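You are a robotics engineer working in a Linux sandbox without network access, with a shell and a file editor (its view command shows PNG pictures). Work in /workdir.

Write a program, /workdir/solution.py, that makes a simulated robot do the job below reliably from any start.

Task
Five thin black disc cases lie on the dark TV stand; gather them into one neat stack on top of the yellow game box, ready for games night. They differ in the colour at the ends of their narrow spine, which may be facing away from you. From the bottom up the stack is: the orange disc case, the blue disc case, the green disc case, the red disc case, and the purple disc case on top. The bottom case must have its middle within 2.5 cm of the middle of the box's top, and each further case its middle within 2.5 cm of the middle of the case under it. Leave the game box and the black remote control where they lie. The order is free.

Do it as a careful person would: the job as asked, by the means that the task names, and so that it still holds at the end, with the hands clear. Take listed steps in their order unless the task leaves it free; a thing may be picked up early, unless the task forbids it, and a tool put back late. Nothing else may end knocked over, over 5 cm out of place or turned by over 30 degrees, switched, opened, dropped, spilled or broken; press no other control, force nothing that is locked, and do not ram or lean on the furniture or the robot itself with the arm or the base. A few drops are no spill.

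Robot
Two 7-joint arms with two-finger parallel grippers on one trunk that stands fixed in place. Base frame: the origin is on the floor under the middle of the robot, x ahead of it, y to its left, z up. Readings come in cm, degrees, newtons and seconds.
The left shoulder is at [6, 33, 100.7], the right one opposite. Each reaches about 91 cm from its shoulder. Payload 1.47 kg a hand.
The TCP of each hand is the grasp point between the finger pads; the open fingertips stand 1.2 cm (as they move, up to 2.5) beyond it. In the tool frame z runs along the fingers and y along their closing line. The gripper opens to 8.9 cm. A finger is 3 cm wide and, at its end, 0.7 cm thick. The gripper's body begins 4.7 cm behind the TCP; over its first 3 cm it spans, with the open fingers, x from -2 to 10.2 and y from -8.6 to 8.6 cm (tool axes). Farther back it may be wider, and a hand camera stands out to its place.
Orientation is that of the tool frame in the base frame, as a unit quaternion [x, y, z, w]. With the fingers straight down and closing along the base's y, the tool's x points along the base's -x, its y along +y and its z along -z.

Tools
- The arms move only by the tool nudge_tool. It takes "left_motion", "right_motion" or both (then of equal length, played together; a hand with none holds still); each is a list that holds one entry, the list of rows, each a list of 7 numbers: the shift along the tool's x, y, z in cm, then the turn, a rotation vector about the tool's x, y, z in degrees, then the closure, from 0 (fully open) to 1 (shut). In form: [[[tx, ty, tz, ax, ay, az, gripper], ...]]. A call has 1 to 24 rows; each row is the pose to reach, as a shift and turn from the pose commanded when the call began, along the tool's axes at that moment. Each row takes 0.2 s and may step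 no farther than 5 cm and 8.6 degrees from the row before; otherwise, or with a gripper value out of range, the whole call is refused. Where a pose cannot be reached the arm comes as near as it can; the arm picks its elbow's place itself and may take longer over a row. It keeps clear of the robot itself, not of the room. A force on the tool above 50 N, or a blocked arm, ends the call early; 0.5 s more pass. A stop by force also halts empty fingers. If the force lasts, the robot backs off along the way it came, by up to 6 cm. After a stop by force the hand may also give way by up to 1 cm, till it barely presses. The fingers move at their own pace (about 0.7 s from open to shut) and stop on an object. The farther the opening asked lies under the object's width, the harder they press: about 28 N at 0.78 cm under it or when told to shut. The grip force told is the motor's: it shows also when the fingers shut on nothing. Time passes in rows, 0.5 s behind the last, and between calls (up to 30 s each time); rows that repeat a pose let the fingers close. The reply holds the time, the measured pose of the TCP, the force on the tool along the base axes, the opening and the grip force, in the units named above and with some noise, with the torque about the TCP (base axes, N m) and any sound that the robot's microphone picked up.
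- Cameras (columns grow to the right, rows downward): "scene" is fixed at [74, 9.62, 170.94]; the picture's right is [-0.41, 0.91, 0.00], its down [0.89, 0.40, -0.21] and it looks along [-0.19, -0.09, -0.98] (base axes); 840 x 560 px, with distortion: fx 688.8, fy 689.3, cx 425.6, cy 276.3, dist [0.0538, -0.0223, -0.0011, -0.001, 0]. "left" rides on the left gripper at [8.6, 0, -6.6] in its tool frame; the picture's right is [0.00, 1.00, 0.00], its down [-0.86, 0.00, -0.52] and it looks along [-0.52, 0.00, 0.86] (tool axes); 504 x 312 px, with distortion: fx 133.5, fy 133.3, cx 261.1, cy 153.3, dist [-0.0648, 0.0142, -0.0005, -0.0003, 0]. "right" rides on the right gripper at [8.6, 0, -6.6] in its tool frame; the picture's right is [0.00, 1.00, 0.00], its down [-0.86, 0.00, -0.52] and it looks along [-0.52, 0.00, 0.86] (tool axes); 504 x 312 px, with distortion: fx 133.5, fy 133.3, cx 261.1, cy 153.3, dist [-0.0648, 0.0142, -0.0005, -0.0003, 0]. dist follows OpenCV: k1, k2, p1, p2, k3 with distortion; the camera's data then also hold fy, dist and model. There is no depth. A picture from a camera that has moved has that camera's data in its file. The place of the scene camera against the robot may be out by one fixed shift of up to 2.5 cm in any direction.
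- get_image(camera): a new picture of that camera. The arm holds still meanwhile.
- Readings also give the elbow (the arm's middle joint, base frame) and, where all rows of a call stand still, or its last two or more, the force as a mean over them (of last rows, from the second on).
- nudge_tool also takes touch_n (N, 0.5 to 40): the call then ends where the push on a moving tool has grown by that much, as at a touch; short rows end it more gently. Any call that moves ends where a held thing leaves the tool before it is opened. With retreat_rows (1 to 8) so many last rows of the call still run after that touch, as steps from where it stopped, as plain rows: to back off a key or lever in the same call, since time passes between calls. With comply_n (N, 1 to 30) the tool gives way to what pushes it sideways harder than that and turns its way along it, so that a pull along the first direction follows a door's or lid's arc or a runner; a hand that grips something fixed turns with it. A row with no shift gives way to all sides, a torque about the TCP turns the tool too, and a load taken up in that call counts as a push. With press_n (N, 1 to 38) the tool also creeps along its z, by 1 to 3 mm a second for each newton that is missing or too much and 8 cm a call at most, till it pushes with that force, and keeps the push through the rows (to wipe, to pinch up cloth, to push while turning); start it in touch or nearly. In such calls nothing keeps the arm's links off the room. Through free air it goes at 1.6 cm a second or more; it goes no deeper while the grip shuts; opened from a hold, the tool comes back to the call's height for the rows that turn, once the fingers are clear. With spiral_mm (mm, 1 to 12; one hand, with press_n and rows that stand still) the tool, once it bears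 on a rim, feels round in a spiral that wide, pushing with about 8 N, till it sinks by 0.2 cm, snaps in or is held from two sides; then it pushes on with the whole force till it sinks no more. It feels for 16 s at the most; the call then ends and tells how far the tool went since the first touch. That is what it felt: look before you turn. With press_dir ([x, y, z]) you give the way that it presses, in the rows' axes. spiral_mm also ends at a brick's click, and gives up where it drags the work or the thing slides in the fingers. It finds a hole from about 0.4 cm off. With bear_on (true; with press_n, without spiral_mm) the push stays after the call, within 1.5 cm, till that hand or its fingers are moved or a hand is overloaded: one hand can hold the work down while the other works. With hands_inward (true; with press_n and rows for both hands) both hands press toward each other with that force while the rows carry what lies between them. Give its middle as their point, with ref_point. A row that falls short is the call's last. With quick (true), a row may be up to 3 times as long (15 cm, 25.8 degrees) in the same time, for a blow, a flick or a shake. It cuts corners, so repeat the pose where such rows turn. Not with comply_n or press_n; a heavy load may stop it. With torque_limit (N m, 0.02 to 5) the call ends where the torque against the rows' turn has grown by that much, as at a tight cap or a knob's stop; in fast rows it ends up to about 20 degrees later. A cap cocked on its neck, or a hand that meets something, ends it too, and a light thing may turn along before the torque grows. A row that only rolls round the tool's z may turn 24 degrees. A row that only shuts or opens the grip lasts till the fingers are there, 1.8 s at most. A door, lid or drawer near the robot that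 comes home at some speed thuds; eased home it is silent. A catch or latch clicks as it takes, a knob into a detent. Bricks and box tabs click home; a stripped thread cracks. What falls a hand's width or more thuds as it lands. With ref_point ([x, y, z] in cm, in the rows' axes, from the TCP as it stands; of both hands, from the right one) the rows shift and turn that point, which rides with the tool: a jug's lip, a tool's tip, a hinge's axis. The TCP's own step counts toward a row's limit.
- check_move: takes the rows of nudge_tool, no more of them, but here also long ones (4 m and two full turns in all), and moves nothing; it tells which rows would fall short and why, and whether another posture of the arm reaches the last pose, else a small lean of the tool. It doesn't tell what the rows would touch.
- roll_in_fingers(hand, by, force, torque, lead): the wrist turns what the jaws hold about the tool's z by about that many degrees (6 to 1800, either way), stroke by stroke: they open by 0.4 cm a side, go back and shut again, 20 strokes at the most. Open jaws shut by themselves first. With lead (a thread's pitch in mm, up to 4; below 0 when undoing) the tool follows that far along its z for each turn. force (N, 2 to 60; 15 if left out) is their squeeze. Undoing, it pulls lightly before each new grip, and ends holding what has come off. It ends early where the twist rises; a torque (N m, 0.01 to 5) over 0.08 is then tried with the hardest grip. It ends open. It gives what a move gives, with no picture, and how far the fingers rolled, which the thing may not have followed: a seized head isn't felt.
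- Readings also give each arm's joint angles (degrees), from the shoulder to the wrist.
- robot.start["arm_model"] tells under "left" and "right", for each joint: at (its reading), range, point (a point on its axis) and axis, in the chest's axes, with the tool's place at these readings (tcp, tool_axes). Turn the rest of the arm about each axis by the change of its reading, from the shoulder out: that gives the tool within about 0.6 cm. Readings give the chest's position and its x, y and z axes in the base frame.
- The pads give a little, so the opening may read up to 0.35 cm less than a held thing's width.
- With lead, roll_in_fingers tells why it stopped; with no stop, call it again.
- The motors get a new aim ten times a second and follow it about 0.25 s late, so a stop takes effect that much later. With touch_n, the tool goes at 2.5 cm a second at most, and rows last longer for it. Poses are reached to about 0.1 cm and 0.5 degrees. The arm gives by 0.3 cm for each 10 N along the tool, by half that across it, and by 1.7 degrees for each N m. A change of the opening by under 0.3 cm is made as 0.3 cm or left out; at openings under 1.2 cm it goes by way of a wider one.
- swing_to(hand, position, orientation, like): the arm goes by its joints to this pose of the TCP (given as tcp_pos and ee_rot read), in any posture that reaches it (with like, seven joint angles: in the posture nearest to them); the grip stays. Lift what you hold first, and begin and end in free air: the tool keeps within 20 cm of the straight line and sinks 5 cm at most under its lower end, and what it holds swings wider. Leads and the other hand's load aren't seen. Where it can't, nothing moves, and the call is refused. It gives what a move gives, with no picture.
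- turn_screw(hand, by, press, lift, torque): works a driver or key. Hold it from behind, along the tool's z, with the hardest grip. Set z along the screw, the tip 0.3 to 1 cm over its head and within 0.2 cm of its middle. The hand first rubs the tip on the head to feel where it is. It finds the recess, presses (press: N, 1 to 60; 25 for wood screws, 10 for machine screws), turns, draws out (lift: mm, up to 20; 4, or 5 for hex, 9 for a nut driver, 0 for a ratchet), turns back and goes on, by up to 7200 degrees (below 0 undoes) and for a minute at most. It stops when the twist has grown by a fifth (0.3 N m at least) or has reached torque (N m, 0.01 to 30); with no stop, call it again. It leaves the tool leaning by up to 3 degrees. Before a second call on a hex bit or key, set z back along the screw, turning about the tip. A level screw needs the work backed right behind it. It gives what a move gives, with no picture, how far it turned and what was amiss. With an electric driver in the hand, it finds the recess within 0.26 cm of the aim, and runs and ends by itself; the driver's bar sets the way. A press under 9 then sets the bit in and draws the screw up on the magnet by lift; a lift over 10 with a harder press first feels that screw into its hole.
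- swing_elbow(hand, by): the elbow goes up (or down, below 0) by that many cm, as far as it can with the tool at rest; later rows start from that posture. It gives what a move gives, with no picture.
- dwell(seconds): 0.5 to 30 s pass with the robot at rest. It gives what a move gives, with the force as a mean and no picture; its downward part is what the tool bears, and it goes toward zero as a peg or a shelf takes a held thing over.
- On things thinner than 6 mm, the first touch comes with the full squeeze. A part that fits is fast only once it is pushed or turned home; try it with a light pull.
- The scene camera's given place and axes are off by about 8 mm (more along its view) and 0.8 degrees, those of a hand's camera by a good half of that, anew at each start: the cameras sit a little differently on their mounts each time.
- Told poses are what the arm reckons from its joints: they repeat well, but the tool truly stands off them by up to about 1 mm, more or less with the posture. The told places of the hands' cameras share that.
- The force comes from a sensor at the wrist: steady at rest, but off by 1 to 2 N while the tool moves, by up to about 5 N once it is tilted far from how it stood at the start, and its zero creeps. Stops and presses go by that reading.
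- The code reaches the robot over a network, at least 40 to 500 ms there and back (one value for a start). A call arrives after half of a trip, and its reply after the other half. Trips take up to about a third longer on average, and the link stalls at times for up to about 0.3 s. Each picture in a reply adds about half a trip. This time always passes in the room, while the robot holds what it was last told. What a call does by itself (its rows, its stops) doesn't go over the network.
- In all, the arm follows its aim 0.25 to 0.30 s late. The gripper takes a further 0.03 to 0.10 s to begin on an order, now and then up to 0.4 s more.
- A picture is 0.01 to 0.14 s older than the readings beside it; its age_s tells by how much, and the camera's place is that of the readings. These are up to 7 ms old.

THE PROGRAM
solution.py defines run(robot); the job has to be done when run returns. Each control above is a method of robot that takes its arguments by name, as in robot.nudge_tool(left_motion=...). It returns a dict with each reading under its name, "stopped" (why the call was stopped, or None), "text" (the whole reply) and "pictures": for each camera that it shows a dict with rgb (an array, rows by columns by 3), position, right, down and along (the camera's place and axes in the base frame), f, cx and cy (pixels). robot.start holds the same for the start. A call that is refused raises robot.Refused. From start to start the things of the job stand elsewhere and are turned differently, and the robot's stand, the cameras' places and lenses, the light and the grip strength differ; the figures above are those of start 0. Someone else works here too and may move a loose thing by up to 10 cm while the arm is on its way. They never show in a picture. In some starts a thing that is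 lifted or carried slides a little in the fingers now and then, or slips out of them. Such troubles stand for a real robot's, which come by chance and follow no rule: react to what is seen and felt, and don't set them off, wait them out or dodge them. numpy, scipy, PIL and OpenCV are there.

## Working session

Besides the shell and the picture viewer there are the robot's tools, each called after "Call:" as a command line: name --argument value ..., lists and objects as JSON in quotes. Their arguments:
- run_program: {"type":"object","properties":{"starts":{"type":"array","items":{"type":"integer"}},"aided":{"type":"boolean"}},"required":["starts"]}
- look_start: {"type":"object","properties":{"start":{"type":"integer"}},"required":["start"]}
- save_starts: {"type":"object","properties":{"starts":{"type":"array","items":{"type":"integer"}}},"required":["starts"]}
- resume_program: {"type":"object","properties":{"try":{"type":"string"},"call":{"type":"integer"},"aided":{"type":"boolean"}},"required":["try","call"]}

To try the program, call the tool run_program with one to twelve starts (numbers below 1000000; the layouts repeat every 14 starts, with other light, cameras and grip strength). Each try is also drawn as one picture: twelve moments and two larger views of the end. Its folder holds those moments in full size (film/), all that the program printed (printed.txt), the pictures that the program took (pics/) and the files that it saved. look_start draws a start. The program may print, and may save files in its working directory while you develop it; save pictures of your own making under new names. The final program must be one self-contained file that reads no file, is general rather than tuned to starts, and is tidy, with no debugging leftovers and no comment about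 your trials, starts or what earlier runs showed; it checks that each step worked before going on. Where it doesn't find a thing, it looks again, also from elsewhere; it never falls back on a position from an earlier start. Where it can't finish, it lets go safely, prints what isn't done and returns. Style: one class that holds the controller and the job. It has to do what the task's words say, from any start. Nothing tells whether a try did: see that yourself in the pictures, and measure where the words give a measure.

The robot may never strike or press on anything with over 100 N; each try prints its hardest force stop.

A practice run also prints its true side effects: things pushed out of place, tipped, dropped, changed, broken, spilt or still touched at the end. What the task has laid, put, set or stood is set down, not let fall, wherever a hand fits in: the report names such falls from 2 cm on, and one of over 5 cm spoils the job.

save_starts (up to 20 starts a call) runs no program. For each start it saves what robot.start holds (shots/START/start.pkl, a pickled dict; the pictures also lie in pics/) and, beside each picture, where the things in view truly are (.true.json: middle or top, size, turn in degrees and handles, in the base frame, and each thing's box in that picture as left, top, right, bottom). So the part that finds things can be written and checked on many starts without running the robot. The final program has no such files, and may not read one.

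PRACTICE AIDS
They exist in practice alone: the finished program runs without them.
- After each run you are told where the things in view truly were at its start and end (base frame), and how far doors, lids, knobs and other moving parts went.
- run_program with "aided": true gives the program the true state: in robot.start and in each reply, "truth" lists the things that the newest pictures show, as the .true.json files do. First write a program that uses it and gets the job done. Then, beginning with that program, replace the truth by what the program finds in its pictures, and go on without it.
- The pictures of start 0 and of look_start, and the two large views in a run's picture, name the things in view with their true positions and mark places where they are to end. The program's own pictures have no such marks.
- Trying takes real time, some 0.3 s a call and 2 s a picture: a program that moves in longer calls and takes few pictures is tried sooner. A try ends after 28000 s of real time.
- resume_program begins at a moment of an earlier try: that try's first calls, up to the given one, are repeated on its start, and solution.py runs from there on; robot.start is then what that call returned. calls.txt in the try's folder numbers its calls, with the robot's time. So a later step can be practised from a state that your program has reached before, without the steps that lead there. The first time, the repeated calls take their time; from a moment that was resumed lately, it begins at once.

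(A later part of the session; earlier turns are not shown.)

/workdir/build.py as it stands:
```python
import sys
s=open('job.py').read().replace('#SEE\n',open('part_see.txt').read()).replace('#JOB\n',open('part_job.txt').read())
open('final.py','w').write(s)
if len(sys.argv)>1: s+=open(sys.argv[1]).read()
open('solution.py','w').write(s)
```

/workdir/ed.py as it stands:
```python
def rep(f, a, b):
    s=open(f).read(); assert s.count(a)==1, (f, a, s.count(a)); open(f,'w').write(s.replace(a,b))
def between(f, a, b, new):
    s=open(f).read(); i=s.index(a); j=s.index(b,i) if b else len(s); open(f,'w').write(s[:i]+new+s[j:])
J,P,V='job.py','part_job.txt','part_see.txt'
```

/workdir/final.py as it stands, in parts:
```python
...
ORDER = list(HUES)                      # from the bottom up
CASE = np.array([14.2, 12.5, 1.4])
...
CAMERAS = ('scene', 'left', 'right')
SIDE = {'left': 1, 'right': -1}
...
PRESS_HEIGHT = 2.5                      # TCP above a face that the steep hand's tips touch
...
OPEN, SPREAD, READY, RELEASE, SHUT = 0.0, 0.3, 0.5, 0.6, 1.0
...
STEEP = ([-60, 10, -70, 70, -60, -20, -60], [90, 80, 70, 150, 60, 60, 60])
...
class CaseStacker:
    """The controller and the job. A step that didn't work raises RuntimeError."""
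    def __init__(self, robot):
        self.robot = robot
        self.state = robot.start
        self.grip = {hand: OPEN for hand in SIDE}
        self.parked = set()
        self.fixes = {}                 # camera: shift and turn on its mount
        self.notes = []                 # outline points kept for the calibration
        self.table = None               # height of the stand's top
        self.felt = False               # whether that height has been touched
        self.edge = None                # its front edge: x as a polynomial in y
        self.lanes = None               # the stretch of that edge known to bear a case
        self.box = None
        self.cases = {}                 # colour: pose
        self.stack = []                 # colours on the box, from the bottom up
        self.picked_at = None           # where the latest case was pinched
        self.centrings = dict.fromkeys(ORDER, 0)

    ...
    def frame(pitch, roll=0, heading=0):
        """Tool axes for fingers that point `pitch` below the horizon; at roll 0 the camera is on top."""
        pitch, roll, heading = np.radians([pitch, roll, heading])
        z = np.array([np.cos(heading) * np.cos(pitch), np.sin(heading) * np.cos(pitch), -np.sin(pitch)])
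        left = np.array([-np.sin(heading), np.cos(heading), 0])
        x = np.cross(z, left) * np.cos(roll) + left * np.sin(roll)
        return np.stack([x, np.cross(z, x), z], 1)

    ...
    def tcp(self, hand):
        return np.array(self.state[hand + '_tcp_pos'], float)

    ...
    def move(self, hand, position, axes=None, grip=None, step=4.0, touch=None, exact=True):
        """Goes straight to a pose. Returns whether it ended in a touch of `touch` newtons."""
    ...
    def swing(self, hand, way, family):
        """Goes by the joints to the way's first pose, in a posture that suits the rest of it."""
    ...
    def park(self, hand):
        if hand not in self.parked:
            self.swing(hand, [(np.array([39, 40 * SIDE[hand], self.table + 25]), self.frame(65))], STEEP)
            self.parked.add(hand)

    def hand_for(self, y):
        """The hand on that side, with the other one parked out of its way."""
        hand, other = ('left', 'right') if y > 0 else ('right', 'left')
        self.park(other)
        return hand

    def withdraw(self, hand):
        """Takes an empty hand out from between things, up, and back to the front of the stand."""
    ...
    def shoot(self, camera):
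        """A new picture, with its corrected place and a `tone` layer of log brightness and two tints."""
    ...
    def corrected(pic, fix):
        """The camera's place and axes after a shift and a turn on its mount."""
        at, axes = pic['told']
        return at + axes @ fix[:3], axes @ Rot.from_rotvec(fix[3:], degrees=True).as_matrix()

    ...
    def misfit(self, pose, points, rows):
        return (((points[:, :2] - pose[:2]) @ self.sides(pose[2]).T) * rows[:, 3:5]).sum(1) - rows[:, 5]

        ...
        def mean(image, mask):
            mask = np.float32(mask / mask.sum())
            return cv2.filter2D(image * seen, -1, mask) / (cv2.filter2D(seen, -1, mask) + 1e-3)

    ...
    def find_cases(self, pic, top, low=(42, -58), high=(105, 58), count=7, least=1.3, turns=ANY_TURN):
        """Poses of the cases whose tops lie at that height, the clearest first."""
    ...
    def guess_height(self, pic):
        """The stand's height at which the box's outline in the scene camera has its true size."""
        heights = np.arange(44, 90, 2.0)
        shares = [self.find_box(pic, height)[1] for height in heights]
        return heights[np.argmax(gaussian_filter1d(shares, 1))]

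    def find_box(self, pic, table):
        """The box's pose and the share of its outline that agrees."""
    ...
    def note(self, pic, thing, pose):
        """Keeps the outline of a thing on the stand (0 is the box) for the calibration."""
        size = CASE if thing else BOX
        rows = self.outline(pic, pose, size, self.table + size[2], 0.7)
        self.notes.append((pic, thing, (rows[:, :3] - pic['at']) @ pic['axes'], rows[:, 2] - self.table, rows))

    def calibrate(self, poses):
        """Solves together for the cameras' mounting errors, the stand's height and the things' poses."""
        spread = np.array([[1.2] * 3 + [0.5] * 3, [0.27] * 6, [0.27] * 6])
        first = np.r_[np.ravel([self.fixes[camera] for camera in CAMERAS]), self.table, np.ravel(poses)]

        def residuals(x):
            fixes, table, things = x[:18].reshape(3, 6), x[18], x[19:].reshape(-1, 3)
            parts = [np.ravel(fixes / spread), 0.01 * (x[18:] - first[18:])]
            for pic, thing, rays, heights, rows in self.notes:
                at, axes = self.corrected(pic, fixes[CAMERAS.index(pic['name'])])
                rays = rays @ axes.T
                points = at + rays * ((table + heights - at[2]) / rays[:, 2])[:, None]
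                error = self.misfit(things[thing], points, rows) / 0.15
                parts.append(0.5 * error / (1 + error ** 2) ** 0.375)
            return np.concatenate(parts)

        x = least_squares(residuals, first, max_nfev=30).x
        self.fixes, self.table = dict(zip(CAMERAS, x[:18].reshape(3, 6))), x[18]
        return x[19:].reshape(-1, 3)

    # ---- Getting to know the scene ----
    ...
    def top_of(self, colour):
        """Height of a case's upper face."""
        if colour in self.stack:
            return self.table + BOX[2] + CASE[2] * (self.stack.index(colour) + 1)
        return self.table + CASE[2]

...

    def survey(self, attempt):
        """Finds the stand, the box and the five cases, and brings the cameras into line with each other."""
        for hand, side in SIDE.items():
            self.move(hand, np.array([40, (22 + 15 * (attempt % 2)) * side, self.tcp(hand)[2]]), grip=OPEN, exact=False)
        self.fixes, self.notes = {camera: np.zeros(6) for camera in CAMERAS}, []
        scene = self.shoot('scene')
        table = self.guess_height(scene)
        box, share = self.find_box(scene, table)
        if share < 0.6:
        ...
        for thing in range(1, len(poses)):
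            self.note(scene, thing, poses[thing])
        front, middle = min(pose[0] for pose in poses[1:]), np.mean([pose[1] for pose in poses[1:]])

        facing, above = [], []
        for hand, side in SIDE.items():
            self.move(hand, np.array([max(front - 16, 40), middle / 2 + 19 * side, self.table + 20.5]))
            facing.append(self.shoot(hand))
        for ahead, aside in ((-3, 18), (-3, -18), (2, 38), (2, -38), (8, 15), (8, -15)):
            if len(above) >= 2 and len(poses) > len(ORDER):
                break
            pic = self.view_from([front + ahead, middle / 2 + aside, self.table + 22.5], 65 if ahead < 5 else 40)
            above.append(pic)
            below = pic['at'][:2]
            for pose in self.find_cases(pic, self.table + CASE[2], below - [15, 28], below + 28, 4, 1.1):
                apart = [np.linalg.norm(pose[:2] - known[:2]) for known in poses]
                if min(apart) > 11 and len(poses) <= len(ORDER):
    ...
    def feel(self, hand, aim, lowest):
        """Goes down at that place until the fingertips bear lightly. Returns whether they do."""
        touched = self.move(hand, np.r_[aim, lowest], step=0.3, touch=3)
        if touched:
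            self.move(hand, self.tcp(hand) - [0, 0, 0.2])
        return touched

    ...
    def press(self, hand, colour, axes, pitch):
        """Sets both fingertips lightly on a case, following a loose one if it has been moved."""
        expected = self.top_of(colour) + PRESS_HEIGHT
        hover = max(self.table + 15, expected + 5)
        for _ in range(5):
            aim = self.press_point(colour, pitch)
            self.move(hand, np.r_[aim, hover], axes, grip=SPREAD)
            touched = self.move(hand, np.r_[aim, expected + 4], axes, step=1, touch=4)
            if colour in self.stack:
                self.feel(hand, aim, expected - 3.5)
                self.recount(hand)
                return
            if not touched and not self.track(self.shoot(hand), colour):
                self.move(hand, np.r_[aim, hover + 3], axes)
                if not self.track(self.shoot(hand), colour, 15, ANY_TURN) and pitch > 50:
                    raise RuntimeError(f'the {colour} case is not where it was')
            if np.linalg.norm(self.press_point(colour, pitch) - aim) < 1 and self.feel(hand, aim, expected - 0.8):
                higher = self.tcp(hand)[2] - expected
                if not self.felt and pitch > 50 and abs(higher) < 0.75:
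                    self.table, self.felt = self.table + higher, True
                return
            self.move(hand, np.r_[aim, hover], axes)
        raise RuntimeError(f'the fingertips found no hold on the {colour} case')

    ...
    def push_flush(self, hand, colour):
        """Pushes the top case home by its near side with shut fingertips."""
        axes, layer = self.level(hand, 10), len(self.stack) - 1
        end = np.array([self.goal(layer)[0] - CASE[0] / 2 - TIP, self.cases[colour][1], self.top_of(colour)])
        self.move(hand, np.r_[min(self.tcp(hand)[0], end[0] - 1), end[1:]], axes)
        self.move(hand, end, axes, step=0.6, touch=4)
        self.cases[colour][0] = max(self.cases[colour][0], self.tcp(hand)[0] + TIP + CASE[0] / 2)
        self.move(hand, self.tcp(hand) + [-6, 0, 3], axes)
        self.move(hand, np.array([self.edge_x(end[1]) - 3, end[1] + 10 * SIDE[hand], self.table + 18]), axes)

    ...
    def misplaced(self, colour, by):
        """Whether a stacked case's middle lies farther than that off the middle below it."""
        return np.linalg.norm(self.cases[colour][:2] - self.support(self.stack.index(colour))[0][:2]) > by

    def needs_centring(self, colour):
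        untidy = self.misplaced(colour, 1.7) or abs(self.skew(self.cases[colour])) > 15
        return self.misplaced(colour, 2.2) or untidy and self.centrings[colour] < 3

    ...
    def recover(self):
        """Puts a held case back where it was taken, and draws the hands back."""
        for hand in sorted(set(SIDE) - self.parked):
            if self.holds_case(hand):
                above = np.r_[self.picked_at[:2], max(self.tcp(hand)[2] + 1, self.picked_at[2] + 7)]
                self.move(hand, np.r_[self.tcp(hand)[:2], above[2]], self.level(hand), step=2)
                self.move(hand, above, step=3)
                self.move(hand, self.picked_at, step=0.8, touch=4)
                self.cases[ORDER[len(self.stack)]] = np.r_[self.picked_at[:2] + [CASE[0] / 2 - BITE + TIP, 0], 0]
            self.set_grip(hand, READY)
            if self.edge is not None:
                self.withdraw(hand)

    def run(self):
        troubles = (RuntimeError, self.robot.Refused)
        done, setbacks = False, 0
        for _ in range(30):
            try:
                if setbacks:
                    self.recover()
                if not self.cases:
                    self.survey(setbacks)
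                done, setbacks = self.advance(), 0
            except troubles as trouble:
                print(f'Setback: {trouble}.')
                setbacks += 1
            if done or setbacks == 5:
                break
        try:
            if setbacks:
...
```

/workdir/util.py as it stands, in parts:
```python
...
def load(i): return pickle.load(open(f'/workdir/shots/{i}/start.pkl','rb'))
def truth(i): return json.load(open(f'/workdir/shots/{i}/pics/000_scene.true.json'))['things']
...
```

```bash
cd /workdir && cat > e30.py <<'EOF'
from ed import *
rep(J, """        self.felt = False               # whether that height has been touched
""", "")
between(V, "    def calibrate(self, poses):", None, '''    def calibrate(self, poses):
        """Solves together for the cameras' mounting errors and the things' poses."""
        spread = np.array([[1.5] * 3 + [0.5] * 3, [0.27] * 6, [0.27] * 6])
        first = np.r_[np.ravel([self.fixes[camera] for camera in CAMERAS]), np.ravel(poses)]

        def residuals(x):
            fixes, things = x[:18].reshape(3, 6), x[18:].reshape(-1, 3)
            parts = [np.ravel(fixes / spread), 0.01 * (x[18:] - first[18:])]
            for pic, thing, rays, heights, rows in self.notes:
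                at, axes = self.corrected(pic, fixes[CAMERAS.index(pic['name'])])
                rays = rays @ axes.T
                points = at + rays * ((self.table + heights - at[2]) / rays[:, 2])[:, None]
                error = self.misfit(things[thing], points, rows) / 0.15
                parts.append(0.5 * error / (1 + error ** 2) ** 0.375)
            return np.concatenate(parts)

        x = least_squares(residuals, first, max_nfev=30).x
        self.fixes = dict(zip(CAMERAS, x[:18].reshape(3, 6)))
        return x[18:].reshape(-1, 3)
''')
between(P, "    def survey(self, attempt):", "        for ahead, aside in ((-3, 18)", '''    def sight(self, scene, table):
        """Poses of the box and of the cases that a scene picture shows; keeps their outlines."""
        box, share = self.find_box(scene, table)
        if share < 0.6:
            raise RuntimeError('the game box is not in sight')
        self.table, self.notes = table, []
        poses = [box] + self.find_cases(scene, table + CASE[2])[:len(ORDER)]
        if len(poses) == 1:
            raise RuntimeError('no disc case is in sight')
        for thing, pose in enumerate(poses):
            self.note(scene, thing, pose)
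        return poses

    def sound(self, spot):
        """Takes the stand's true height from a touch on the case that lies at that place."""
        hand, axes = self.hand_for(spot[1]), self.frame(65)
        way = [(np.array([45, 0.8 * spot[1], self.table + 22]), axes), (np.r_[spot, self.table + 14], axes)]
        self.swing(hand, way + [(np.r_[spot, self.table + 3], axes)], STEEP)
        self.move(hand, *way[1], grip=SPREAD)
        touched = self.feel(hand, spot, self.table - 4)
        height = self.tcp(hand)[2] - PRESS_HEIGHT - CASE[2]
        for pose in reversed(way):
            self.move(hand, *pose)
        if not touched:
            raise RuntimeError('the fingertips felt no case')
        self.table = height
        self.park(hand)

    def gauge(self, poses):
        """Sets the scene camera right by touching a case that is seen to stay put. Returns the new sight."""
        for _ in range(3):
            thing = 1 + np.argmin([np.hypot(x - 55, abs(y) - 20) for x, y, _ in poses[1:]])
            self.sound(poses[thing][:2])
            spot = self.calibrate(poses)[thing, :2]
            scene = self.shoot('scene')
            poses = self.sight(scene, self.table)
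            if min(np.linalg.norm(pose[:2] - spot) for pose in poses[1:]) < 1:
                return scene, poses
        raise RuntimeError("the stand's height could not be felt")

    def survey(self, attempt):
        """Finds the stand, the box and the five cases, and brings the cameras into line with each other."""
        for hand, side in SIDE.items():
            self.move(hand, np.array([40, (22 + 15 * (attempt % 2)) * side, self.tcp(hand)[2]]), grip=OPEN, exact=False)
        self.fixes = {camera: np.zeros(6) for camera in CAMERAS}
        scene = self.shoot('scene')
        poses = self.sight(scene, self.guess_height(scene))
        front, middle = min(pose[0] for pose in poses[1:]), np.mean([pose[1] for pose in poses[1:]])

        facing, above = [], []
        for hand, side in SIDE.items():
            self.move(hand, np.array([max(front - 16, 40), middle / 2 + 19 * side, self.table + 20.5]))
            facing.append(self.shoot(hand))
        scene, poses = self.gauge(poses)
''')
between(P, "                higher = self.tcp(hand)[2] - expected\n", "                return\n            self.move(hand, np.r_[aim, hover], axes)", "")
rep(P, """                if not self.cases:
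                    self.survey(setbacks)""", """                if setbacks == 3 and not self.stack:
                    self.cases = {}
                if not self.cases:
                    self.survey(setbacks)""")
EOF
python3 e30.py && python3 build.py dev.txt && grep -n "def press" -A24 solution.py | sed -n 8,40p; awk 'length>120' final.py
```

```text
687-    def feel(self, hand, aim, lowest):
688-        """Goes down at that place until the fingertips bear lightly. Returns whether they do."""
689-        touched = self.move(hand, np.r_[aim, lowest], step=0.3, touch=3)
690-        if touched:
691-            self.move(hand, self.tcp(hand) - [0, 0, 0.2])
692-        return touched
693-
694-    def recount(self, hand):
695-        """Takes the number of stacked cases from the height at which the fingertips bear on the stack."""
696-        count = round((self.tcp(hand)[2] - PRESS_HEIGHT - self.table - BOX[2]) / CASE[2])
697-        if count != len(self.stack):
698-            self.stack = ORDER[:max(count, 0)]
699-            raise RuntimeError(f'the stack is felt to hold {count} cases')
700-
701:    def press(self, hand, colour, axes, pitch):
702-        """Sets both fingertips lightly on a case, following a loose one if it has been moved."""
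703-        expected = self.top_of(colour) + PRESS_HEIGHT
704-        hover = max(self.table + 15, expected + 5)
705-        for _ in range(5):
706-            aim = self.press_point(colour, pitch)
707-            self.move(hand, np.r_[aim, hover], axes, grip=SPREAD)
708-            touched = self.move(hand, np.r_[aim, expected + 4], axes, step=1, touch=4)
709-            if colour in self.stack:
710-                self.feel(hand, aim, expected - 3.5)
711-                self.recount(hand)
712-                return
713-            if not touched and not self.track(self.shoot(hand), colour):
714-                self.move(hand, np.r_[aim, hover + 3], axes)
715-                if not self.track(self.shoot(hand), colour, 15, ANY_TURN) and pitch > 50:
716-                    raise RuntimeError(f'the {colour} case is not where it was')
717-            if np.linalg.norm(self.press_point(colour, pitch) - aim) < 1 and self.feel(hand, aim, expected - 0.8):
718-                return
719-            self.move(hand, np.r_[aim, hover], axes)
```

```bash
cd /workdir && python3 - <<'EOF'
from ed import *
rep(P, """            if self.edge is not None:
                self.withdraw(hand)
""", """            if self.edge is not None:
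                self.withdraw(hand)
            elif self.table is not None:
                self.move(hand, np.r_[self.tcp(hand)[:2], self.table + 22], exact=False)
""")
EOF
python3 build.py dev.txt && cat t6.py | head -30
cat > t8.py <<'EOF'
import sys,glob,os,numpy as np
from multiprocessing import Pool
from util import *
import final as F
def one(i):
    st=load(i)
    class R:
        start=st
        def get_image(s,camera): return st
    c=F.CaseStacker(R()); c.fixes={k:np.zeros(6) for k in F.CAMERAS}
    T=np.array([t['centre'] for t in truth(i) if t['name']=='disc case'])
    sc=c.shoot('scene')
    try:
        g=c.guess_height(sc); poses=c.sight(sc,g)
    except RuntimeError as e: return f'{i} {e}'
    k=1+np.argmin([np.hypot(x-55,abs(y)-20) for x,y,_ in poses[1:]])
    e1=[np.linalg.norm(T[:,:2]-p[:2],axis=1).min() for p in poses[1:]]
    c.table=67.6; spot=c.calibrate(poses)[k,:2]
    p2=c.sight(c.shoot('scene'),c.table)
    e2=[np.linalg.norm(T[:,:2]-p[:2],axis=1).min() for p in p2[1:]]
    return f'{i} guess {g} n {len(poses)-1} {len(p2)-1} touch err {e1[k-1]:.1f} max {max(e1):.1f} then {max(e2):.1f} stay {min(np.linalg.norm(p[:2]-spot) for p in p2[1:]):.2f} fix {np.round(c.fixes["scene"],1)}'
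if __name__=='__main__':
    ids=sorted(int(os.path.basename(d)) for d in glob.glob('shots/*'))
    with Pool(4) as p:
        for l in p.imap(one,ids): print(l)
EOF
time python3 t8.py
```

```text
from util import *; import glob,sys,time,os
from final import *
from multiprocessing import Pool
np.set_printoptions(precision=2,suppress=True,linewidth=200)
cv2.setNumThreads(1)
class R:
    start=load(0)
    def get_image(s,camera): return {'pictures':{camera:loadpic(s.f)}}
def go(f):
    r=R(); r.f=f; S=CaseStacker(r); t=time.time(); p=S.shoot('scene')
    S.table=h=S.guess_height(p); box,sh=S.find_box(p,h); t=time.time()-t
    S.note(p,0,box); S.calibrate([box])
    sc=[round(s+S.fit(p,g,CASE,S.table+1.4)[1],1) for g,s in S.scan(p,S.table+1.4,(42,-58),(105,58),6,ANY_TURN)]
    return '%s %.0f %.2f %.1f %s'%(f.split('/')[1][-8:],h,sh,S.table,' '.join('%.1f'%v for v in sc)), t
fs=sorted(glob.glob('shots/10??/pics/000_scene.png'))+sorted(glob.glob('runs/01[013]_*/pics/003_scene.png'))
with Pool(os.cpu_count()) as P: o=P.map(go,fs)
for i in range(0,len(o),3): print(' | '.join(x[0] for x in o[i:i+3]))
print(max(x[1] for x in o), os.cpu_count())
0 guess 66.0 n 5 5 touch err 0.9 max 1.1 then 1.1 stay 0.01 fix [ 0.  -0.2 -0.8 -0.1 -0.   0. ]
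1 guess 68.0 n 4 4 touch err 1.4 max 1.4 then 1.5 stay 0.02 fix [-0.   0.   0.1 -0.1  0.1 -0. ]
2 guess 66.0 n 5 5 touch err 0.9 max 1.0 then 0.7 stay 0.00 fix [-0.  -0.3 -1.   0.   0.1 -0. ]
3 guess 68.0 n 2 3 touch err 0.6 max 0.6 then 0.9 stay 0.01 fix [ 0.  -0.1 -0.4  0.  -0.   0. ]
4 guess 66.0 n 5 5 touch err 2.2 max 2.8 then 2.3 stay 0.01 fix [-0.  -0.2 -0.5 -0.1  0.  -0. ]
5 guess 68.0 n 5 5 touch err 1.0 max 1.3 then 1.1 stay 0.01 fix [-0.  -0.2 -0.4 -0.2  0.  -0. ]
6 guess 64.0 n 5 5 touch err 1.4 max 1.8 then 1.2 stay 0.02 fix [-0.  -0.4 -2.3  0.1  0.3 -0.1]
7 guess 68.0 n 5 5 touch err 1.3 max 1.4 then 1.8 stay 0.02 fix [-0.   0.1  0.3 -0.2  0.2 -0.1]
8 guess 68.0 n 5 5 touch err 0.9 max 1.3 then 0.8 stay 0.02 fix [-0.  -0.  -0.1 -0.1  0.3 -0.1]
9 guess 68.0 n 5 5 touch err 1.6 max 1.8 then 2.0 stay 0.01 fix [-0.   0.2  0.7  0.1  0.2 -0.1]
10 guess 68.0 n 5 5 touch err 1.1 max 1.8 then 1.7 stay 0.01 fix [ 0.  -0.  -0.  -0.1 -0.   0. ]
11 guess 68.0 n 2 2 touch err 1.1 max 1.1 then 0.9 stay 0.05 fix [ 0.  -0.  -0.2  0.1  0.  -0. ]
12 guess 68.0 n 4 4 touch err 0.6 max 0.9 then 1.0 stay 0.00 fix [-0.   0.   0.1  0.   0.1 -0. ]
13 guess 68.0 n 5 5 touch err 1.8 max 1.9 then 2.1 stay 0.01 fix [-0.   0.1  0.4 -0.1 -0.   0. ]
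1000 guess 66.0 n 5 5 touch err 1.3 max 1.4 then 1.5 stay 0.03 fix [-0.  -0.  -0.1 -0.1  0.1 -0. ]
1001 guess 68.0 n 5 5 touch err 1.6 max 2.8 then 1.5 stay 0.01 fix [ 0.  -0.2 -0.4  0.2 -0.3  0.1]
1002 guess 66.0 n 5 5 touch err 2.5 max 2.7 then 2.1 stay 0.03 fix [ 0.  -0.3 -1.3  0.2 -0.2  0.1]
1003 guess 66.0 n 5 5 touch err 1.0 max 2.2 then 1.9 stay 0.01 fix [-0.  -0.1 -1.   0.1  0.2 -0. ]
1004 guess 66.0 n 5 5 touch err 0.6 max 1.2 then 2.1 stay 0.00 fix [-0.  -0.2 -0.6 -0.2  0.2 -0.1]
1005 guess 66.0 n 4 4 touch err 2.1 max 2.2 then 1.4 stay 0.01 fix [-0.  -0.2 -0.6 -0.2  0.1 -0. ]
1006 guess 66.0 n 5 5 touch err 1.8 max 2.0 then 2.0 stay 0.00 fix [ 0.  -0.3 -0.8 -0.1 -0.   0. ]
1007 guess 68.0 n 5 5 touch err 1.8 max 2.3 then 2.0 stay 0.01 fix [ 0.  -0.1 -0.3 -0.1  0.  -0. ]
1008 guess 68.0 n 5 5 touch err 0.9 max 1.6 then 1.4 stay 0.10 fix [ 0.   0.1  0.3 -0.  -0.2  0.1]
1009 guess 68.0 n 4 4 touch err 1.8 max 1.8 then 1.2 stay 0.75 fix [ 0.   0.   0.1  0.2 -0.1  0. ]
1010 guess 66.0 n 5 5 touch err 0.9 max 0.9 then 0.9 stay 0.01 fix [ 0.  -0.6 -1.3 -0.  -0.   0. ]
1011 guess 68.0 n 5 5 touch err 2.4 max 2.6 then 1.9 stay 0.00 fix [-0.   0.2  0.7 -0.3  0.2 -0. ]
1012 guess 68.0 n 5 5 touch err 1.6 max 1.8 then 1.8 stay 0.02 fix [ 0.  -0.  -0.1  0.1 -0.1  0.1]
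1013 guess 68.0 n 5 5 touch err 1.2 max 1.3 then 0.9 stay 0.01 fix [ 0.   0.1  0.5 -0.2 -0.1  0. ]
1014 guess 68.0 n 5 5 touch err 1.0 max 1.5 then 1.5 stay 0.02 fix [ 0.  -0.  -0.3 -0.2 -0.2  0. ]
1015 guess 70.0 n 4 4 touch err 0.5 max 1.3 then 0.7 stay 0.01 fix [ 0.   0.5  1.4 -0.4 -0.1  0. ]
1016 guess 66.0 n 5 5 touch err 1.5 max 1.8 then 1.5 stay 0.01 fix [ 0.  -0.2 -0.7  0.2 -0.1  0. ]
1017 guess 68.0 n 5 5 touch err 1.1 max 1.2 then 1.2 stay 0.01 fix [-0.   0.1  0.2 -0.2 -0.   0. ]
1018 guess 66.0 n 5 5 touch err 0.8 max 0.9 then 1.0 stay 0.02 fix [-0.  -0.3 -0.6 -0.2  0.  -0. ]
1019 guess 66.0 n 5 5 touch err 1.5 max 2.0 then 2.1 stay 0.00 fix [-0.  -0.1 -0.7  0.1  0.1 -0. ]
1020 guess 68.0 n 5 5 touch err 2.2 max 2.3 then 1.9 stay 0.01 fix [-0.   0.3  1.2 -0.   0.4 -0.1]
1021 guess 66.0 n 4 4 touch err 1.6 max 1.8 then 2.0 stay 0.01 fix [-0.  -0.3 -1.6 -0.1  0.  -0. ]
1022 guess 70.0 n 5 5 touch err 0.6 max 1.4 then 0.8 stay 0.09 fix [ 0.   0.5  1.4 -0.2 -0.1  0.1]
1023 guess 68.0 n 5 5 touch err 2.0 max 2.1 then 2.2 stay 0.01 fix [-0.   0.1  0.4 -0.1  0.  -0. ]
1024 guess 66.0 n 4 4 touch err 2.7 max 3.2 then 2.3 stay 0.01 fix [ 0.  -0.5 -1.8  0.3 -0.2  0. ]
1025 guess 68.0 n 5 5 touch err 0.3 max 0.7 then 1.1 stay 0.01 fix [-0.   0.4  1.1 -0.2  0.  -0. ]
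1026 guess 66.0 n 5 5 touch err 1.7 max 2.1 then 2.3 stay 0.01 fix [ 0.  -0.1 -1.   0.   0.  -0. ]
1027 guess 66.0 n 5 5 touch err 1.2 max 1.4 then 0.6 stay 0.01 fix [-0.  -0.3 -0.6 -0.3 -0.   0. ]
1028 guess 68.0 n 5 5 touch err 1.7 max 1.8 then 1.8 stay 0.00 fix [ 0.  -0.1 -0.2 -0.2 -0.2  0.1]
1029 guess 66.0 n 5 5 touch err 1.1 max 1.1 then 1.5 stay 0.02 fix [-0.  -0.1 -0.7 -0.2  0.4 -0.1]
1030 guess 66.0 n 5 5 touch err 1.9 max 2.0 then 2.1 stay 0.02 fix [-0.  -0.2 -0.9  0.1  0.1 -0. ]
1031 guess 66.0 n 5 5 touch err 1.3 max 2.0 then 1.6 stay 0.01 fix [ 0.  -0.4 -0.9 -0.1 -0.4  0.2]
1032 guess 68.0 n 5 5 touch err 3.0 max 3.4 then 2.9 stay 0.01 fix [-0.  -0.  -0.3 -0.   0.3 -0. ]
1033 guess 68.0 n 4 4 touch err 1.6 max 1.6 then 0.6 stay 0.01 fix [-0.  -0.4 -1.2  0.2  0.1 -0. ]
1034 guess 66.0 n 5 5 touch err 2.0 max 2.2 then 2.0 stay 0.01 fix [-0.  -0.2 -1.7 -0.1  0.1 -0. ]
1035 guess 66.0 n 5 5 touch err 0.8 max 1.0 then 0.7 stay 0.01 fix [-0.  -0.2 -0.5 -0.1  0.1 -0. ]
1036 guess 68.0 n 5 5 touch err 0.7 max 0.9 then 0.5 stay 0.00 fix [-0.  -0.1 -0.2 -0.1  0.1 -0. ]
1037 guess 68.0 n 5 5 touch err 0.6 max 0.7 then 0.5 stay 0.02 fix [-0.  -0.  -0.2 -0.1  0.1 -0. ]
1038 guess 66.0 n 5 5 touch err 0.5 max 1.1 then 1.4 stay 0.01 fix [ 0.  -0.4 -1.1  0.  -0.2  0.1]
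1039 guess 68.0 n 5 5 touch err 0.8 max 1.2 then 0.9 stay 0.01 fix [ 0.  -0.  -0.  -0.2 -0.1  0.1]
real	4m31.488s
user	8m39.665s
sys	0m2.254s
```

```bash
cd /workdir && python3 - <<'EOF'
from ed import *
rep(P, "for pose in poses[1:]) < 1:\n", "for pose in poses[1:]) < 1.5:\n")
EOF
python3 build.py dev.txt
```

```text
(no output)
```

Call:
run_program --starts '[110,112,11,49]' --aided true

```text
start 110: the program ran to its end; ended at 384 s after 226 calls; force stops 0; side effects: none; picture: runs/023_start110/film.png
truly, at the start (base frame, cm): disc case middle [63.0, -3.3, 68.3], turned 90.0 degrees; board game box middle [81.4, -0.3, 70.1], turned -78.0 degrees; disc case middle [63.0, 15.7, 68.3], turned 90.0 degrees; disc case middle [63.0, -22.3, 68.3], turned 90.0 degrees; disc case middle [63.0, -40.3, 68.3], turned -90.0 degrees; disc case middle [63.0, 33.7, 68.3], turned 90.0 degrees
truly, at the end (base frame, cm): disc case middle [81.3, -0.5, 73.3], turned 20.0 degrees; board game box middle [81.4, -0.3, 70.1], turned -78.0 degrees; disc case middle [81.5, -0.6, 74.7], turned 18.0 degrees; disc case middle [81.3, -0.6, 76.1], turned -106.0 degrees; disc case middle [81.3, -0.6, 77.5], turned -104.0 degrees; disc case middle [81.2, -0.5, 78.9], turned -104.0 degrees
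truly, parts that move: router front aerial turns from 0 (shut) to 75 (open) degrees: 0 at the start, 0 to 0 on the way, 0 at the end; backup battery power button slides from 0 (shut) to 3 (open) mm: -0 at the start, -0 to -0 on the way, -0 at the end; router power button slides from 0 (shut) to 3 (open) mm: -0 at the start, -0 to -0 on the way, -0 at the end; router pairing button slides from 0 (shut) to 3 (open) mm: -0 at the start, -0 to -0 on the way, -0 at the end; router rear aerial turns from 0 (shut) to 75 (open) degrees: 0 at the start, 0 to 0 on the way, 0 at the end; backup battery test button slides from 0 (shut) to 3 (open) mm: -0 at the start, -0 to -0 on the way, -0 at the end
Done: all five cases are stacked on the box.

start 112: the program ran to its end; ended at 425 s after 225 calls; force stops 0; side effects: none; picture: runs/023_start112/film.png
truly, at the start (base frame, cm): disc case middle [63.0, 1.7, 68.3], turned 90.0 degrees; board game box middle [84.0, 3.5, 70.1], turned 117.0 degrees; disc case middle [63.0, 20.7, 68.3], turned 90.0 degrees; disc case middle [63.0, -17.3, 68.3], turned 90.0 degrees; disc case middle [63.0, -35.3, 68.3], turned -90.0 degrees; disc case middle [63.0, 38.7, 68.3], turned 90.0 degrees; remote control middle [87.0, -25.0, 68.5], turned -90.0 degrees
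truly, at the end (base frame, cm): disc case middle [84.0, 3.1, 73.3], turned -106.0 degrees; board game box middle [84.0, 3.5, 70.1], turned 117.0 degrees; disc case middle [83.7, 3.1, 74.7], turned -99.0 degrees; disc case middle [84.1, 4.9, 76.1], turned -100.0 degrees; disc case middle [84.1, 3.9, 77.5], turned -101.0 degrees; disc case middle [83.8, 3.5, 78.9], turned -101.0 degrees
truly, parts that move: router front aerial turns from 0 (shut) to 75 (open) degrees: 0 at the start, 0 to 0 on the way, 0 at the end; power strip switch slides from 0 (shut) to 12 (open) mm: 12 at the start, 12 to 12 on the way, 12 at the end; backup battery power button slides from 0 (shut) to 3 (open) mm: -0 at the start, -0 to -0 on the way, -0 at the end; backup battery test button slides from 0 (shut) to 3 (open) mm: -0 at the start, -0 to -0 on the way, -0 at the end
Done: all five cases are stacked on the box.

start 11: the program ran to its end; ended at 413 s after 226 calls; force stops 0; side effects: none; picture: runs/023_start11/film.png
truly, at the start (base frame, cm): disc case middle [58.0, -3.3, 68.3], turned 90.0 degrees; board game box middle [74.3, -0.3, 70.1], turned -93.0 degrees; disc case middle [58.0, 15.7, 68.3], turned 90.0 degrees; disc case middle [58.0, -22.3, 68.3], turned 90.0 degrees; disc case middle [58.0, -40.3, 68.3], turned -90.0 degrees; disc case middle [58.0, 33.7, 68.3], turned 90.0 degrees; remote control middle [82.0, -30.0, 68.5], turned -90.0 degrees
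truly, at the end (base frame, cm): disc case middle [74.2, -0.3, 73.3], turned -12.0 degrees; board game box middle [74.3, -0.3, 70.1], turned -93.0 degrees; disc case middle [74.3, -0.2, 74.7], turned -9.0 degrees; disc case middle [74.2, -0.2, 76.1], turned 2.0 degrees; disc case middle [74.4, -0.4, 77.5], turned -16.0 degrees; disc case middle [74.1, -0.1, 78.9], turned -16.0 degrees
truly, parts that move: router front aerial turns from 0 (shut) to 75 (open) degrees: 0 at the start, 0 to 0 on the way, 0 at the end; router power button slides from 0 (shut) to 3 (open) mm: -0 at the start, -0 to -0 on the way, -0 at the end; router pairing button slides from 0 (shut) to 3 (open) mm: -0 at the start, -0 to -0 on the way, -0 at the end; backup battery power button slides from 0 (shut) to 3 (open) mm: -0 at the start, -0 to -0 on the way, -0 at the end; backup battery test button slides from 0 (shut) to 3 (open) mm: -0 at the start, -0 to -0 on the way, -0 at the end
Done: all five cases are stacked on the box.

start 49: the program ran to its end; ended at 394 s after 241 calls; force stops 0; side effects: none; picture: runs/023_start49/film.png
truly, at the start (base frame, cm): disc case middle [58.0, 6.7, 68.3], turned 90.0 degrees; board game box middle [87.5, 9.2, 70.1], turned 63.0 degrees; disc case middle [58.0, 25.7, 68.3], turned 90.0 degrees; disc case middle [58.0, -12.3, 68.3], turned 90.0 degrees; disc case middle [58.0, -30.3, 68.3], turned -90.0 degrees; disc case middle [58.0, 43.7, 68.3], turned 90.0 degrees; remote control middle [82.0, -20.0, 68.5], turned -90.0 degrees
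truly, at the end (base frame, cm): disc case middle [87.8, 9.1, 73.3], turned 160.0 degrees; board game box middle [87.5, 9.2, 70.1], turned 63.0 degrees; disc case middle [88.2, 9.3, 74.7], turned 145.0 degrees; disc case middle [88.4, 9.1, 76.1], turned 89.0 degrees; disc case middle [87.3, 8.8, 77.5], turned 54.0 degrees; disc case middle [87.8, 9.3, 78.9], turned 54.0 degrees
truly, parts that move: router front aerial turns from 0 (shut) to 75 (open) degrees: 0 at the start, 0 to 0 on the way, 0 at the end; backup battery power button slides from 0 (shut) to 3 (open) mm: -0 at the start, -0 to -0 on the way, -0 at the end; backup battery test button slides from 0 (shut) to 3 (open) mm: -0 at the start, -0 to -0 on the way, -0 at the end
Done: all five cases are stacked on the box.
```

```bash
cd /workdir && grep -h "^table" runs/023_*/log.txt | cut -c1-260; grep -v "^    box" runs/023_start112/log.txt | awk '/The blue case is on/{f=1} f{print} /The red case is on/{exit}' | cut -c1-200 | sed -n 14,62p
```

```text
table 67.58 edge [-0.   50.07] box [74.08 -0.46 87.61] {'scene': array([ 0.5 ,  0.51, -0.15,  0.29,  0.17,  0.11]), 'left': array([-0.04,  0.12, -0.69, -0.03,  0.02, -0.11]), 'right': array([-0.3 , -0.04,  0.05, -0.  , -0.12,  0.09])}
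table 67.50999999999999 edge [ 0.01 54.91] box [ 81.15  -0.38 101.47] {'scene': array([ 0.52, -0.8 , -0.65,  0.15,  0.46,  0.79]), 'left': array([ 0.24, -0.13,  0.78, -0.05, -0.05,  0.4 ]), 'right': array([ 0.27, -0.09,  0.71,  0.14,  0.01,  0.27])}
table 67.6 edge [-0.01 55.06] box [ 83.81   3.76 117.64] {'scene': array([ 1.09, -0.35, -1.95,  0.2 , -0.19, -0.81]), 'left': array([ 0.69, -0.06,  0.09, -0.1 ,  0.38, -0.01]), 'right': array([-0.25, -0.25, -0.4 ,  0.02, -0.16,  0.4 ])}
table 67.55 edge [-0.   50.54] box [87.73  9.   63.13] {'scene': array([-0.79, -1.39,  0.59,  0.42,  0.31, -0.25]), 'left': array([ 0.11, -0.09, -0.1 ,  0.05,  0.27, -0.17]), 'right': array([-0.19,  0.23, -0.34, -0.21, -0.06,  0.25])}
  230 r [ 59.54 -16.88  73.29] e0.28 [0.0, -0.4, -0.9] gap 6.22  
  233 r [ 55.19 -16.91  86.08] e0.09 [0.2, -0.2, -0.3] gap 6.22  
    find right 0.97+0.94[ 58.1 -16.9   0.1]
    TRACK green True [ 58.15 -16.94   0.09] true [ 58.2 -17.2  68.3] err [-0.05  0.26]
  234 r [ 55.19 -16.91  86.08] e0.00 [0.2, -0.6, -0.5] gap 6.22  
  235 r [ 53.28 -16.97  86.58] e0.10 [-0.1, -0.4, -0.6] gap 6.22  
  swing right [ 55.85 -11.84  85.57] [48.2, 22.4, -10.3, 141.7, -138.9, 70.2, -97.5]
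  244 r [ 48.3  -16.97  75.35] e0.06 [0.0, -0.3, -0.6] gap 4.48  
  246 r [ 48.33 -16.89  69.09] e0.06 [-0.1, -0.5, -0.6] gap 4.48  
    find scene 0.88+0.94[ 58.3 -16.8  -1. ]
    TRACK green True [ 58.31 -16.8   -0.97] true [ 58.2 -17.2  68.3] err [0.11 0.4 ]
    votes [0.   0.   1.26 0.   0.  ]
  249 r [ 50.82 -16.93  68.68] e0.08 [-0.3, -0.1, -0.7] gap 4.48  
  251 r [ 51.89 -16.86  68.29] e0.02 [-0.3, -0.4, -0.7] gap 4.48  
  252 r [ 51.94 -16.82  68.33] e0.08 [-0.1, -0.9, 0.7] gap 1.41  
  254 r [ 51.73 -17.    75.27] e0.20 [0.1, -0.6, -1.1] gap 1.41  
  256 r [59.17  3.76 78.68] e0.18 [0.0, -0.8, -1.3] gap 1.41  
    find scene 0.89+0.89[83.6  4.  -0.9]
    TRACK blue True [83.59  4.05 -0.87] true [83.9  3.6 74.7] err [-0.31  0.45]
    find scene 0.83+0.83[65.5  3.7  0.9]
    TRACK green True [65.47  3.73  0.86] true [65.4  3.5 78.2] err [0.07 0.23]
  260 r [73.26  3.73 78.56] e0.08 [-0.1, -0.3, -1.4] gap 1.41  
    find scene 0.77+0.83[79.4  3.8  2. ]
    TRACK green True [79.39  3.78  2.02] true [79.5  3.4 78.1] err [-0.11  0.38]
  263 r [73.34  3.8  77.08] e0.05 [-0.3, -0.6, -0.9] gap 1.41  
  264 r [73.34  3.77 77.04] e0.05 [-0.2, -0.3, -0.4] gap 3.51  
  266 r [73.31  3.83 76.37] e0.07 [0.0, -0.5, -0.6] gap 3.51  
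  268 r [68.12  3.7  76.38] e0.13 [-0.1, -0.4, -0.5] gap 3.51  
  269 r [68.13  3.75 76.85] e0.06 [-0.2, -0.6, -0.8] gap 3.51  
  270 r [68.14  3.74 76.86] e0.02 [-0.1, -0.5, -0.5] gap 0.0  
  271 r [68.09  3.8  76.84] e0.07 [-0.1, -0.5, -0.7] gap 0.0  
  275 r [74.23  3.76 76.74] e0.07 [0.1, -0.5, -0.5] gap 0.0  
  276 r [68.24  3.74 79.78] e0.05 [0.2, 0.0, -0.5] gap 0.0  
  278 r [52.12 -6.3  85.64] e0.12 [0.3, -0.7, -0.3] gap 0.0  
The green case is on the stack.
    find scene 0.81+0.89[83.8  5.1 -5. ]
    TRACK green True [83.84  5.1  -4.97] true [84.   4.9 76.1] err [-0.16  0.2 ]
    find scene 0.99+0.94[ 62.9 -34.7  -0.3] 0.98+1.00[62.9 38.6 -0.1] 0.71+0.58[84.   2.  86.1] 0.44+0.53[93.1  1.7 89.7]
  swing right [ 45.08 -27.78  89.61] [95.1, 30.3, -106.4, 136.4, -123.5, -39.2, 131.5]
  288 r [ 64.4  -34.8   82.55] e0.10 [0.1, -0.1, -0.5] gap 6.22  
  292 r [ 64.42 -34.66  75.52] e0.06 [0.1, -0.2, -0.6] gap 6.22  
    find right 0.81+0.58[ 63.  -35.5   4. ] 0.44+0.36[ 71.2 -35.5  -4.2]
    TRACK red True [ 63.01 -35.53   4.03] true [ 63.  -35.3  68.3] err [ 0.01 -0.23]
  297 r [ 64.41 -34.74  71.49] e0.79 [-0.2, -0.2, 0.1] gap 6.22 stopped in row 17 (right hand): the force on the tool changed  
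  298 r [ 64.45 -34.73  71.48] e0.19 [-0.9, -0.2, 3.2] gap 6.25  
  300 r [ 59.74 -34.37  71.47] e0.06 [1.3, -0.4, 2.5] gap 6.25  
  301 r [ 59.62 -34.49  73.31] e0.23 [-0.2, -0.2, -0.7] gap 6.22  
  302 r [ 55.37 -35.13  86.14] e0.15 [0.2, -0.6, -0.3] gap 6.22  
    find right 0.96+0.94[ 58.1 -34.7  -0.4]
```

```bash
cd /workdir && grep -v "^    box" runs/023_start49/log.txt | awk '/The blue case is on/{f=1} f{print} /The red case is on/{exit}' | cut -c1-200 | grep -v "^    find" | sed -n 14,110p
```

```text
  227 r [ 50.54 -12.38  86.15] e0.04 [0.6, 0.2, 0.4] gap 6.2  
  228 r [ 48.57 -12.4   86.53] e0.03 [0.2, 0.2, 0.7] gap 6.2  
  swing right [51.2  -8.66 85.55] [42.2, 20.4, 4.7, 145.2, -131.7, 76.4, -101.9]
  234 r [ 43.7  -12.29  75.21] e0.06 [0.3, 0.5, 0.7] gap 4.48  
  236 r [ 43.71 -12.36  69.07] e0.03 [0.1, 0.4, 0.7] gap 4.48  
    TRACK green True [ 53.63 -12.24  -0.24] true [ 53.2 -12.3  68.3] err [0.43 0.06]
    votes [0.   0.   1.39 0.   0.  ]
  237 r [ 46.2  -12.26  68.71] e0.08 [0.5, 0.3, 0.8] gap 4.48  
  239 r [ 47.33 -12.22  68.22] e0.11 [0.2, 0.2, 0.8] gap 4.48  
  240 r [ 47.25 -12.29  68.23] e0.11 [0.5, 0.1, 0.7] gap 1.4  
  242 r [ 47.26 -12.32  75.21] e0.05 [0.0, 0.3, -0.2] gap 1.4  
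  244 r [54.5   9.08 78.58] e0.13 [0.2, 0.3, -0.2] gap 1.4  
    TRACK blue True [88.05  8.93 -0.23] true [87.8  9.1 73.3] err [ 0.25 -0.17]
    TRACK green True [61.25  8.91  0.08] true [60.8  9.1 78.2] err [ 0.45 -0.19]
  248 r [77.79  9.11 78.61] e0.13 [0.2, 0.2, 0.4] gap 1.4  
    TRACK green True [84.38  8.85 -1.19] true [84.1  9.2 78.3] err [ 0.28 -0.35]
  250 r [77.7   9.15 76.94] e0.11 [0.4, 0.0, -0.2] gap 1.4  
  251 r [77.79  9.13 77.02] e0.12 [0.1, 0.4, 0.5] gap 3.52  
  252 r [77.8   9.11 76.3 ] e0.03 [0.6, 0.5, 0.8] gap 3.52  
  253 r [72.61  9.13 76.31] e0.02 [0.2, 0.4, 0.9] gap 3.52  
  254 r [72.59  9.14 76.78] e0.04 [-0.1, 0.3, 0.9] gap 3.52  
  255 r [72.59  9.14 76.78] e0.00 [0.1, 0.5, 0.9] gap 0.0  
  256 r [72.59  9.   76.8 ] e0.05 [0.2, 0.1, 0.7] gap 0.0  
  259 r [78.18  8.96 76.63] e0.12 [0.4, 0.5, 0.7] gap 0.0  
  260 r [72.2   8.92 79.7 ] e0.08 [0.0, 0.4, 1.0] gap 0.0  
  262 r [47.56 -1.02 85.64] e0.11 [0.2, 0.5, 0.6] gap 0.0  
The green case is on the stack.
    TRACK green True [88.15  8.75  0.13] true [87.8  9.1 76.1] err [ 0.35 -0.35]
  swing right [ 44.96 -24.16  89.58] [-59.6, 40.2, 101.9, 137.9, 105.4, -56.7, -92.9]
  271 r [ 59.87 -30.08  82.59] e0.09 [0.1, 0.9, 1.1] gap 6.2  
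  274 r [ 59.78 -30.16  75.44] e0.04 [0.2, 0.5, 0.7] gap 6.2  
    TRACK red True [ 58.39 -30.56   1.68] true [ 58.  -30.3  68.3] err [ 0.39 -0.26]
  278 r [ 59.83 -30.17  71.45] e0.80 [-0.5, 0.4, 1.6] gap 6.2 stopped in row 15 (right hand): the force on the tool changed  
  279 r [ 59.86 -30.17  71.45] e0.20 [-0.7, -0.1, 4.5] gap 6.2  
  280 r [ 55.09 -30.07  71.46] e0.11 [1.6, 0.3, 4.3] gap 6.24  
  281 r [ 54.97 -30.09  73.25] e0.24 [-0.5, 0.9, 0.3] gap 6.2  
  283 r [ 50.62 -30.58  86.03] e0.07 [0.3, 0.4, 0.2] gap 6.2  
    TRACK red True [ 53.59 -30.28   0.11] true [ 53.2 -30.2  68.3] err [ 0.39 -0.08]
  284 r [ 50.62 -30.58  86.04] e0.01 [0.2, 0.6, 0.3] gap 6.2  
  284 r [ 48.58 -30.63  86.56] e0.10 [-0.1, 0.6, 0.6] gap 6.2  
  swing right [ 51.24 -21.25  85.57] [83.4, 22.2, -50.3, 157.4, -145.7, 69.0, -80.4]
  293 r [ 43.78 -30.12  75.29] e0.17 [0.2, 0.7, 0.4] gap 4.4  
  295 r [ 43.68 -30.39  69.04] e0.13 [-0.1, 0.8, 0.7] gap 4.4  
    TRACK red True [ 53.69 -30.02   0.09] true [ 53.2 -30.2  68.3] err [0.49 0.18]
    votes [0.04 0.   0.   1.63 0.  ]
  297 r [ 46.26 -30.12  68.55] e0.11 [0.3, 0.3, 0.8] gap 4.4  
  298 r [ 47.28 -30.17  68.29] e0.05 [0.1, 0.5, 0.6] gap 4.4  
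  300 r [ 47.27 -30.17  68.28] e0.01 [0.2, 0.3, 0.6] gap 1.4  
  301 r [ 47.23 -30.16  75.22] e0.07 [0.1, 0.6, -0.1] gap 1.4  
  304 r [54.61  8.87 80.08] e0.17 [0.4, 0.6, 0.1] gap 1.4  
    TRACK green True [88.15  8.73  0.04] true [87.8  9.1 76.1] err [ 0.35 -0.37]
    TRACK red True [60.92  8.66 -1.53] true [60.6  8.9 79.8] err [ 0.32 -0.24]
  308 r [77.79  9.22 79.86] e0.11 [0.1, 0.0, -0.2] gap 1.4  
    TRACK red True [84.06  9.07 -1.18] true [83.7  9.2 79.6] err [ 0.36 -0.13]
  310 r [78.03  9.18 78.38] e0.14 [0.2, 0.7, -0.1] gap 1.4  
  311 r [77.96  9.23 78.43] e0.10 [0.2, 0.7, 0.5] gap 3.52  
  313 r [77.97  9.19 77.61] e0.13 [0.1, 0.6, 0.6] gap 3.52  
  314 r [72.77  9.2  77.68] e0.07 [0.7, 0.5, 0.9] gap 3.52  
  315 r [72.79  9.22 78.16] e0.03 [0.3, 0.5, 0.8] gap 3.52  
  316 r [72.79  9.23 78.17] e0.01 [0.2, 0.5, 0.9] gap 0.0  
  317 r [72.67  9.05 77.96] e0.24 [-0.2, 0.8, 0.9] gap 0.0  
  320 r [78.27  8.92 78.39] e0.26 [0.4, 0.5, 3.0] gap 0.0  
  321 r [72.3   8.97 81.44] e0.08 [0.2, 0.3, 1.1] gap 0.0  
  323 r [47.56 -1.24 85.51] e0.22 [0.5, 0.1, 0.7] gap 0.0  
The red case is on the stack.
```

```bash
cd /workdir && python3 - <<'EOF'
from ed import *
rep(P, "self.cases[colour][1], self.top_of(colour)])", "self.cases[colour][1], self.top_of(colour) + 0.25])")
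rep(P, "self.misplaced(colour, 1.7)", "self.misplaced(colour, 1.3)")
EOF
python3 build.py && cmp solution.py final.py; awk 'length>120' solution.py; wc -l solution.py; python3 -m pyflakes solution.py 2>&1 | head; grep -n "truth\|open(" solution.py
```

```text
982 solution.py
python3.13: No module named pyflakes
```

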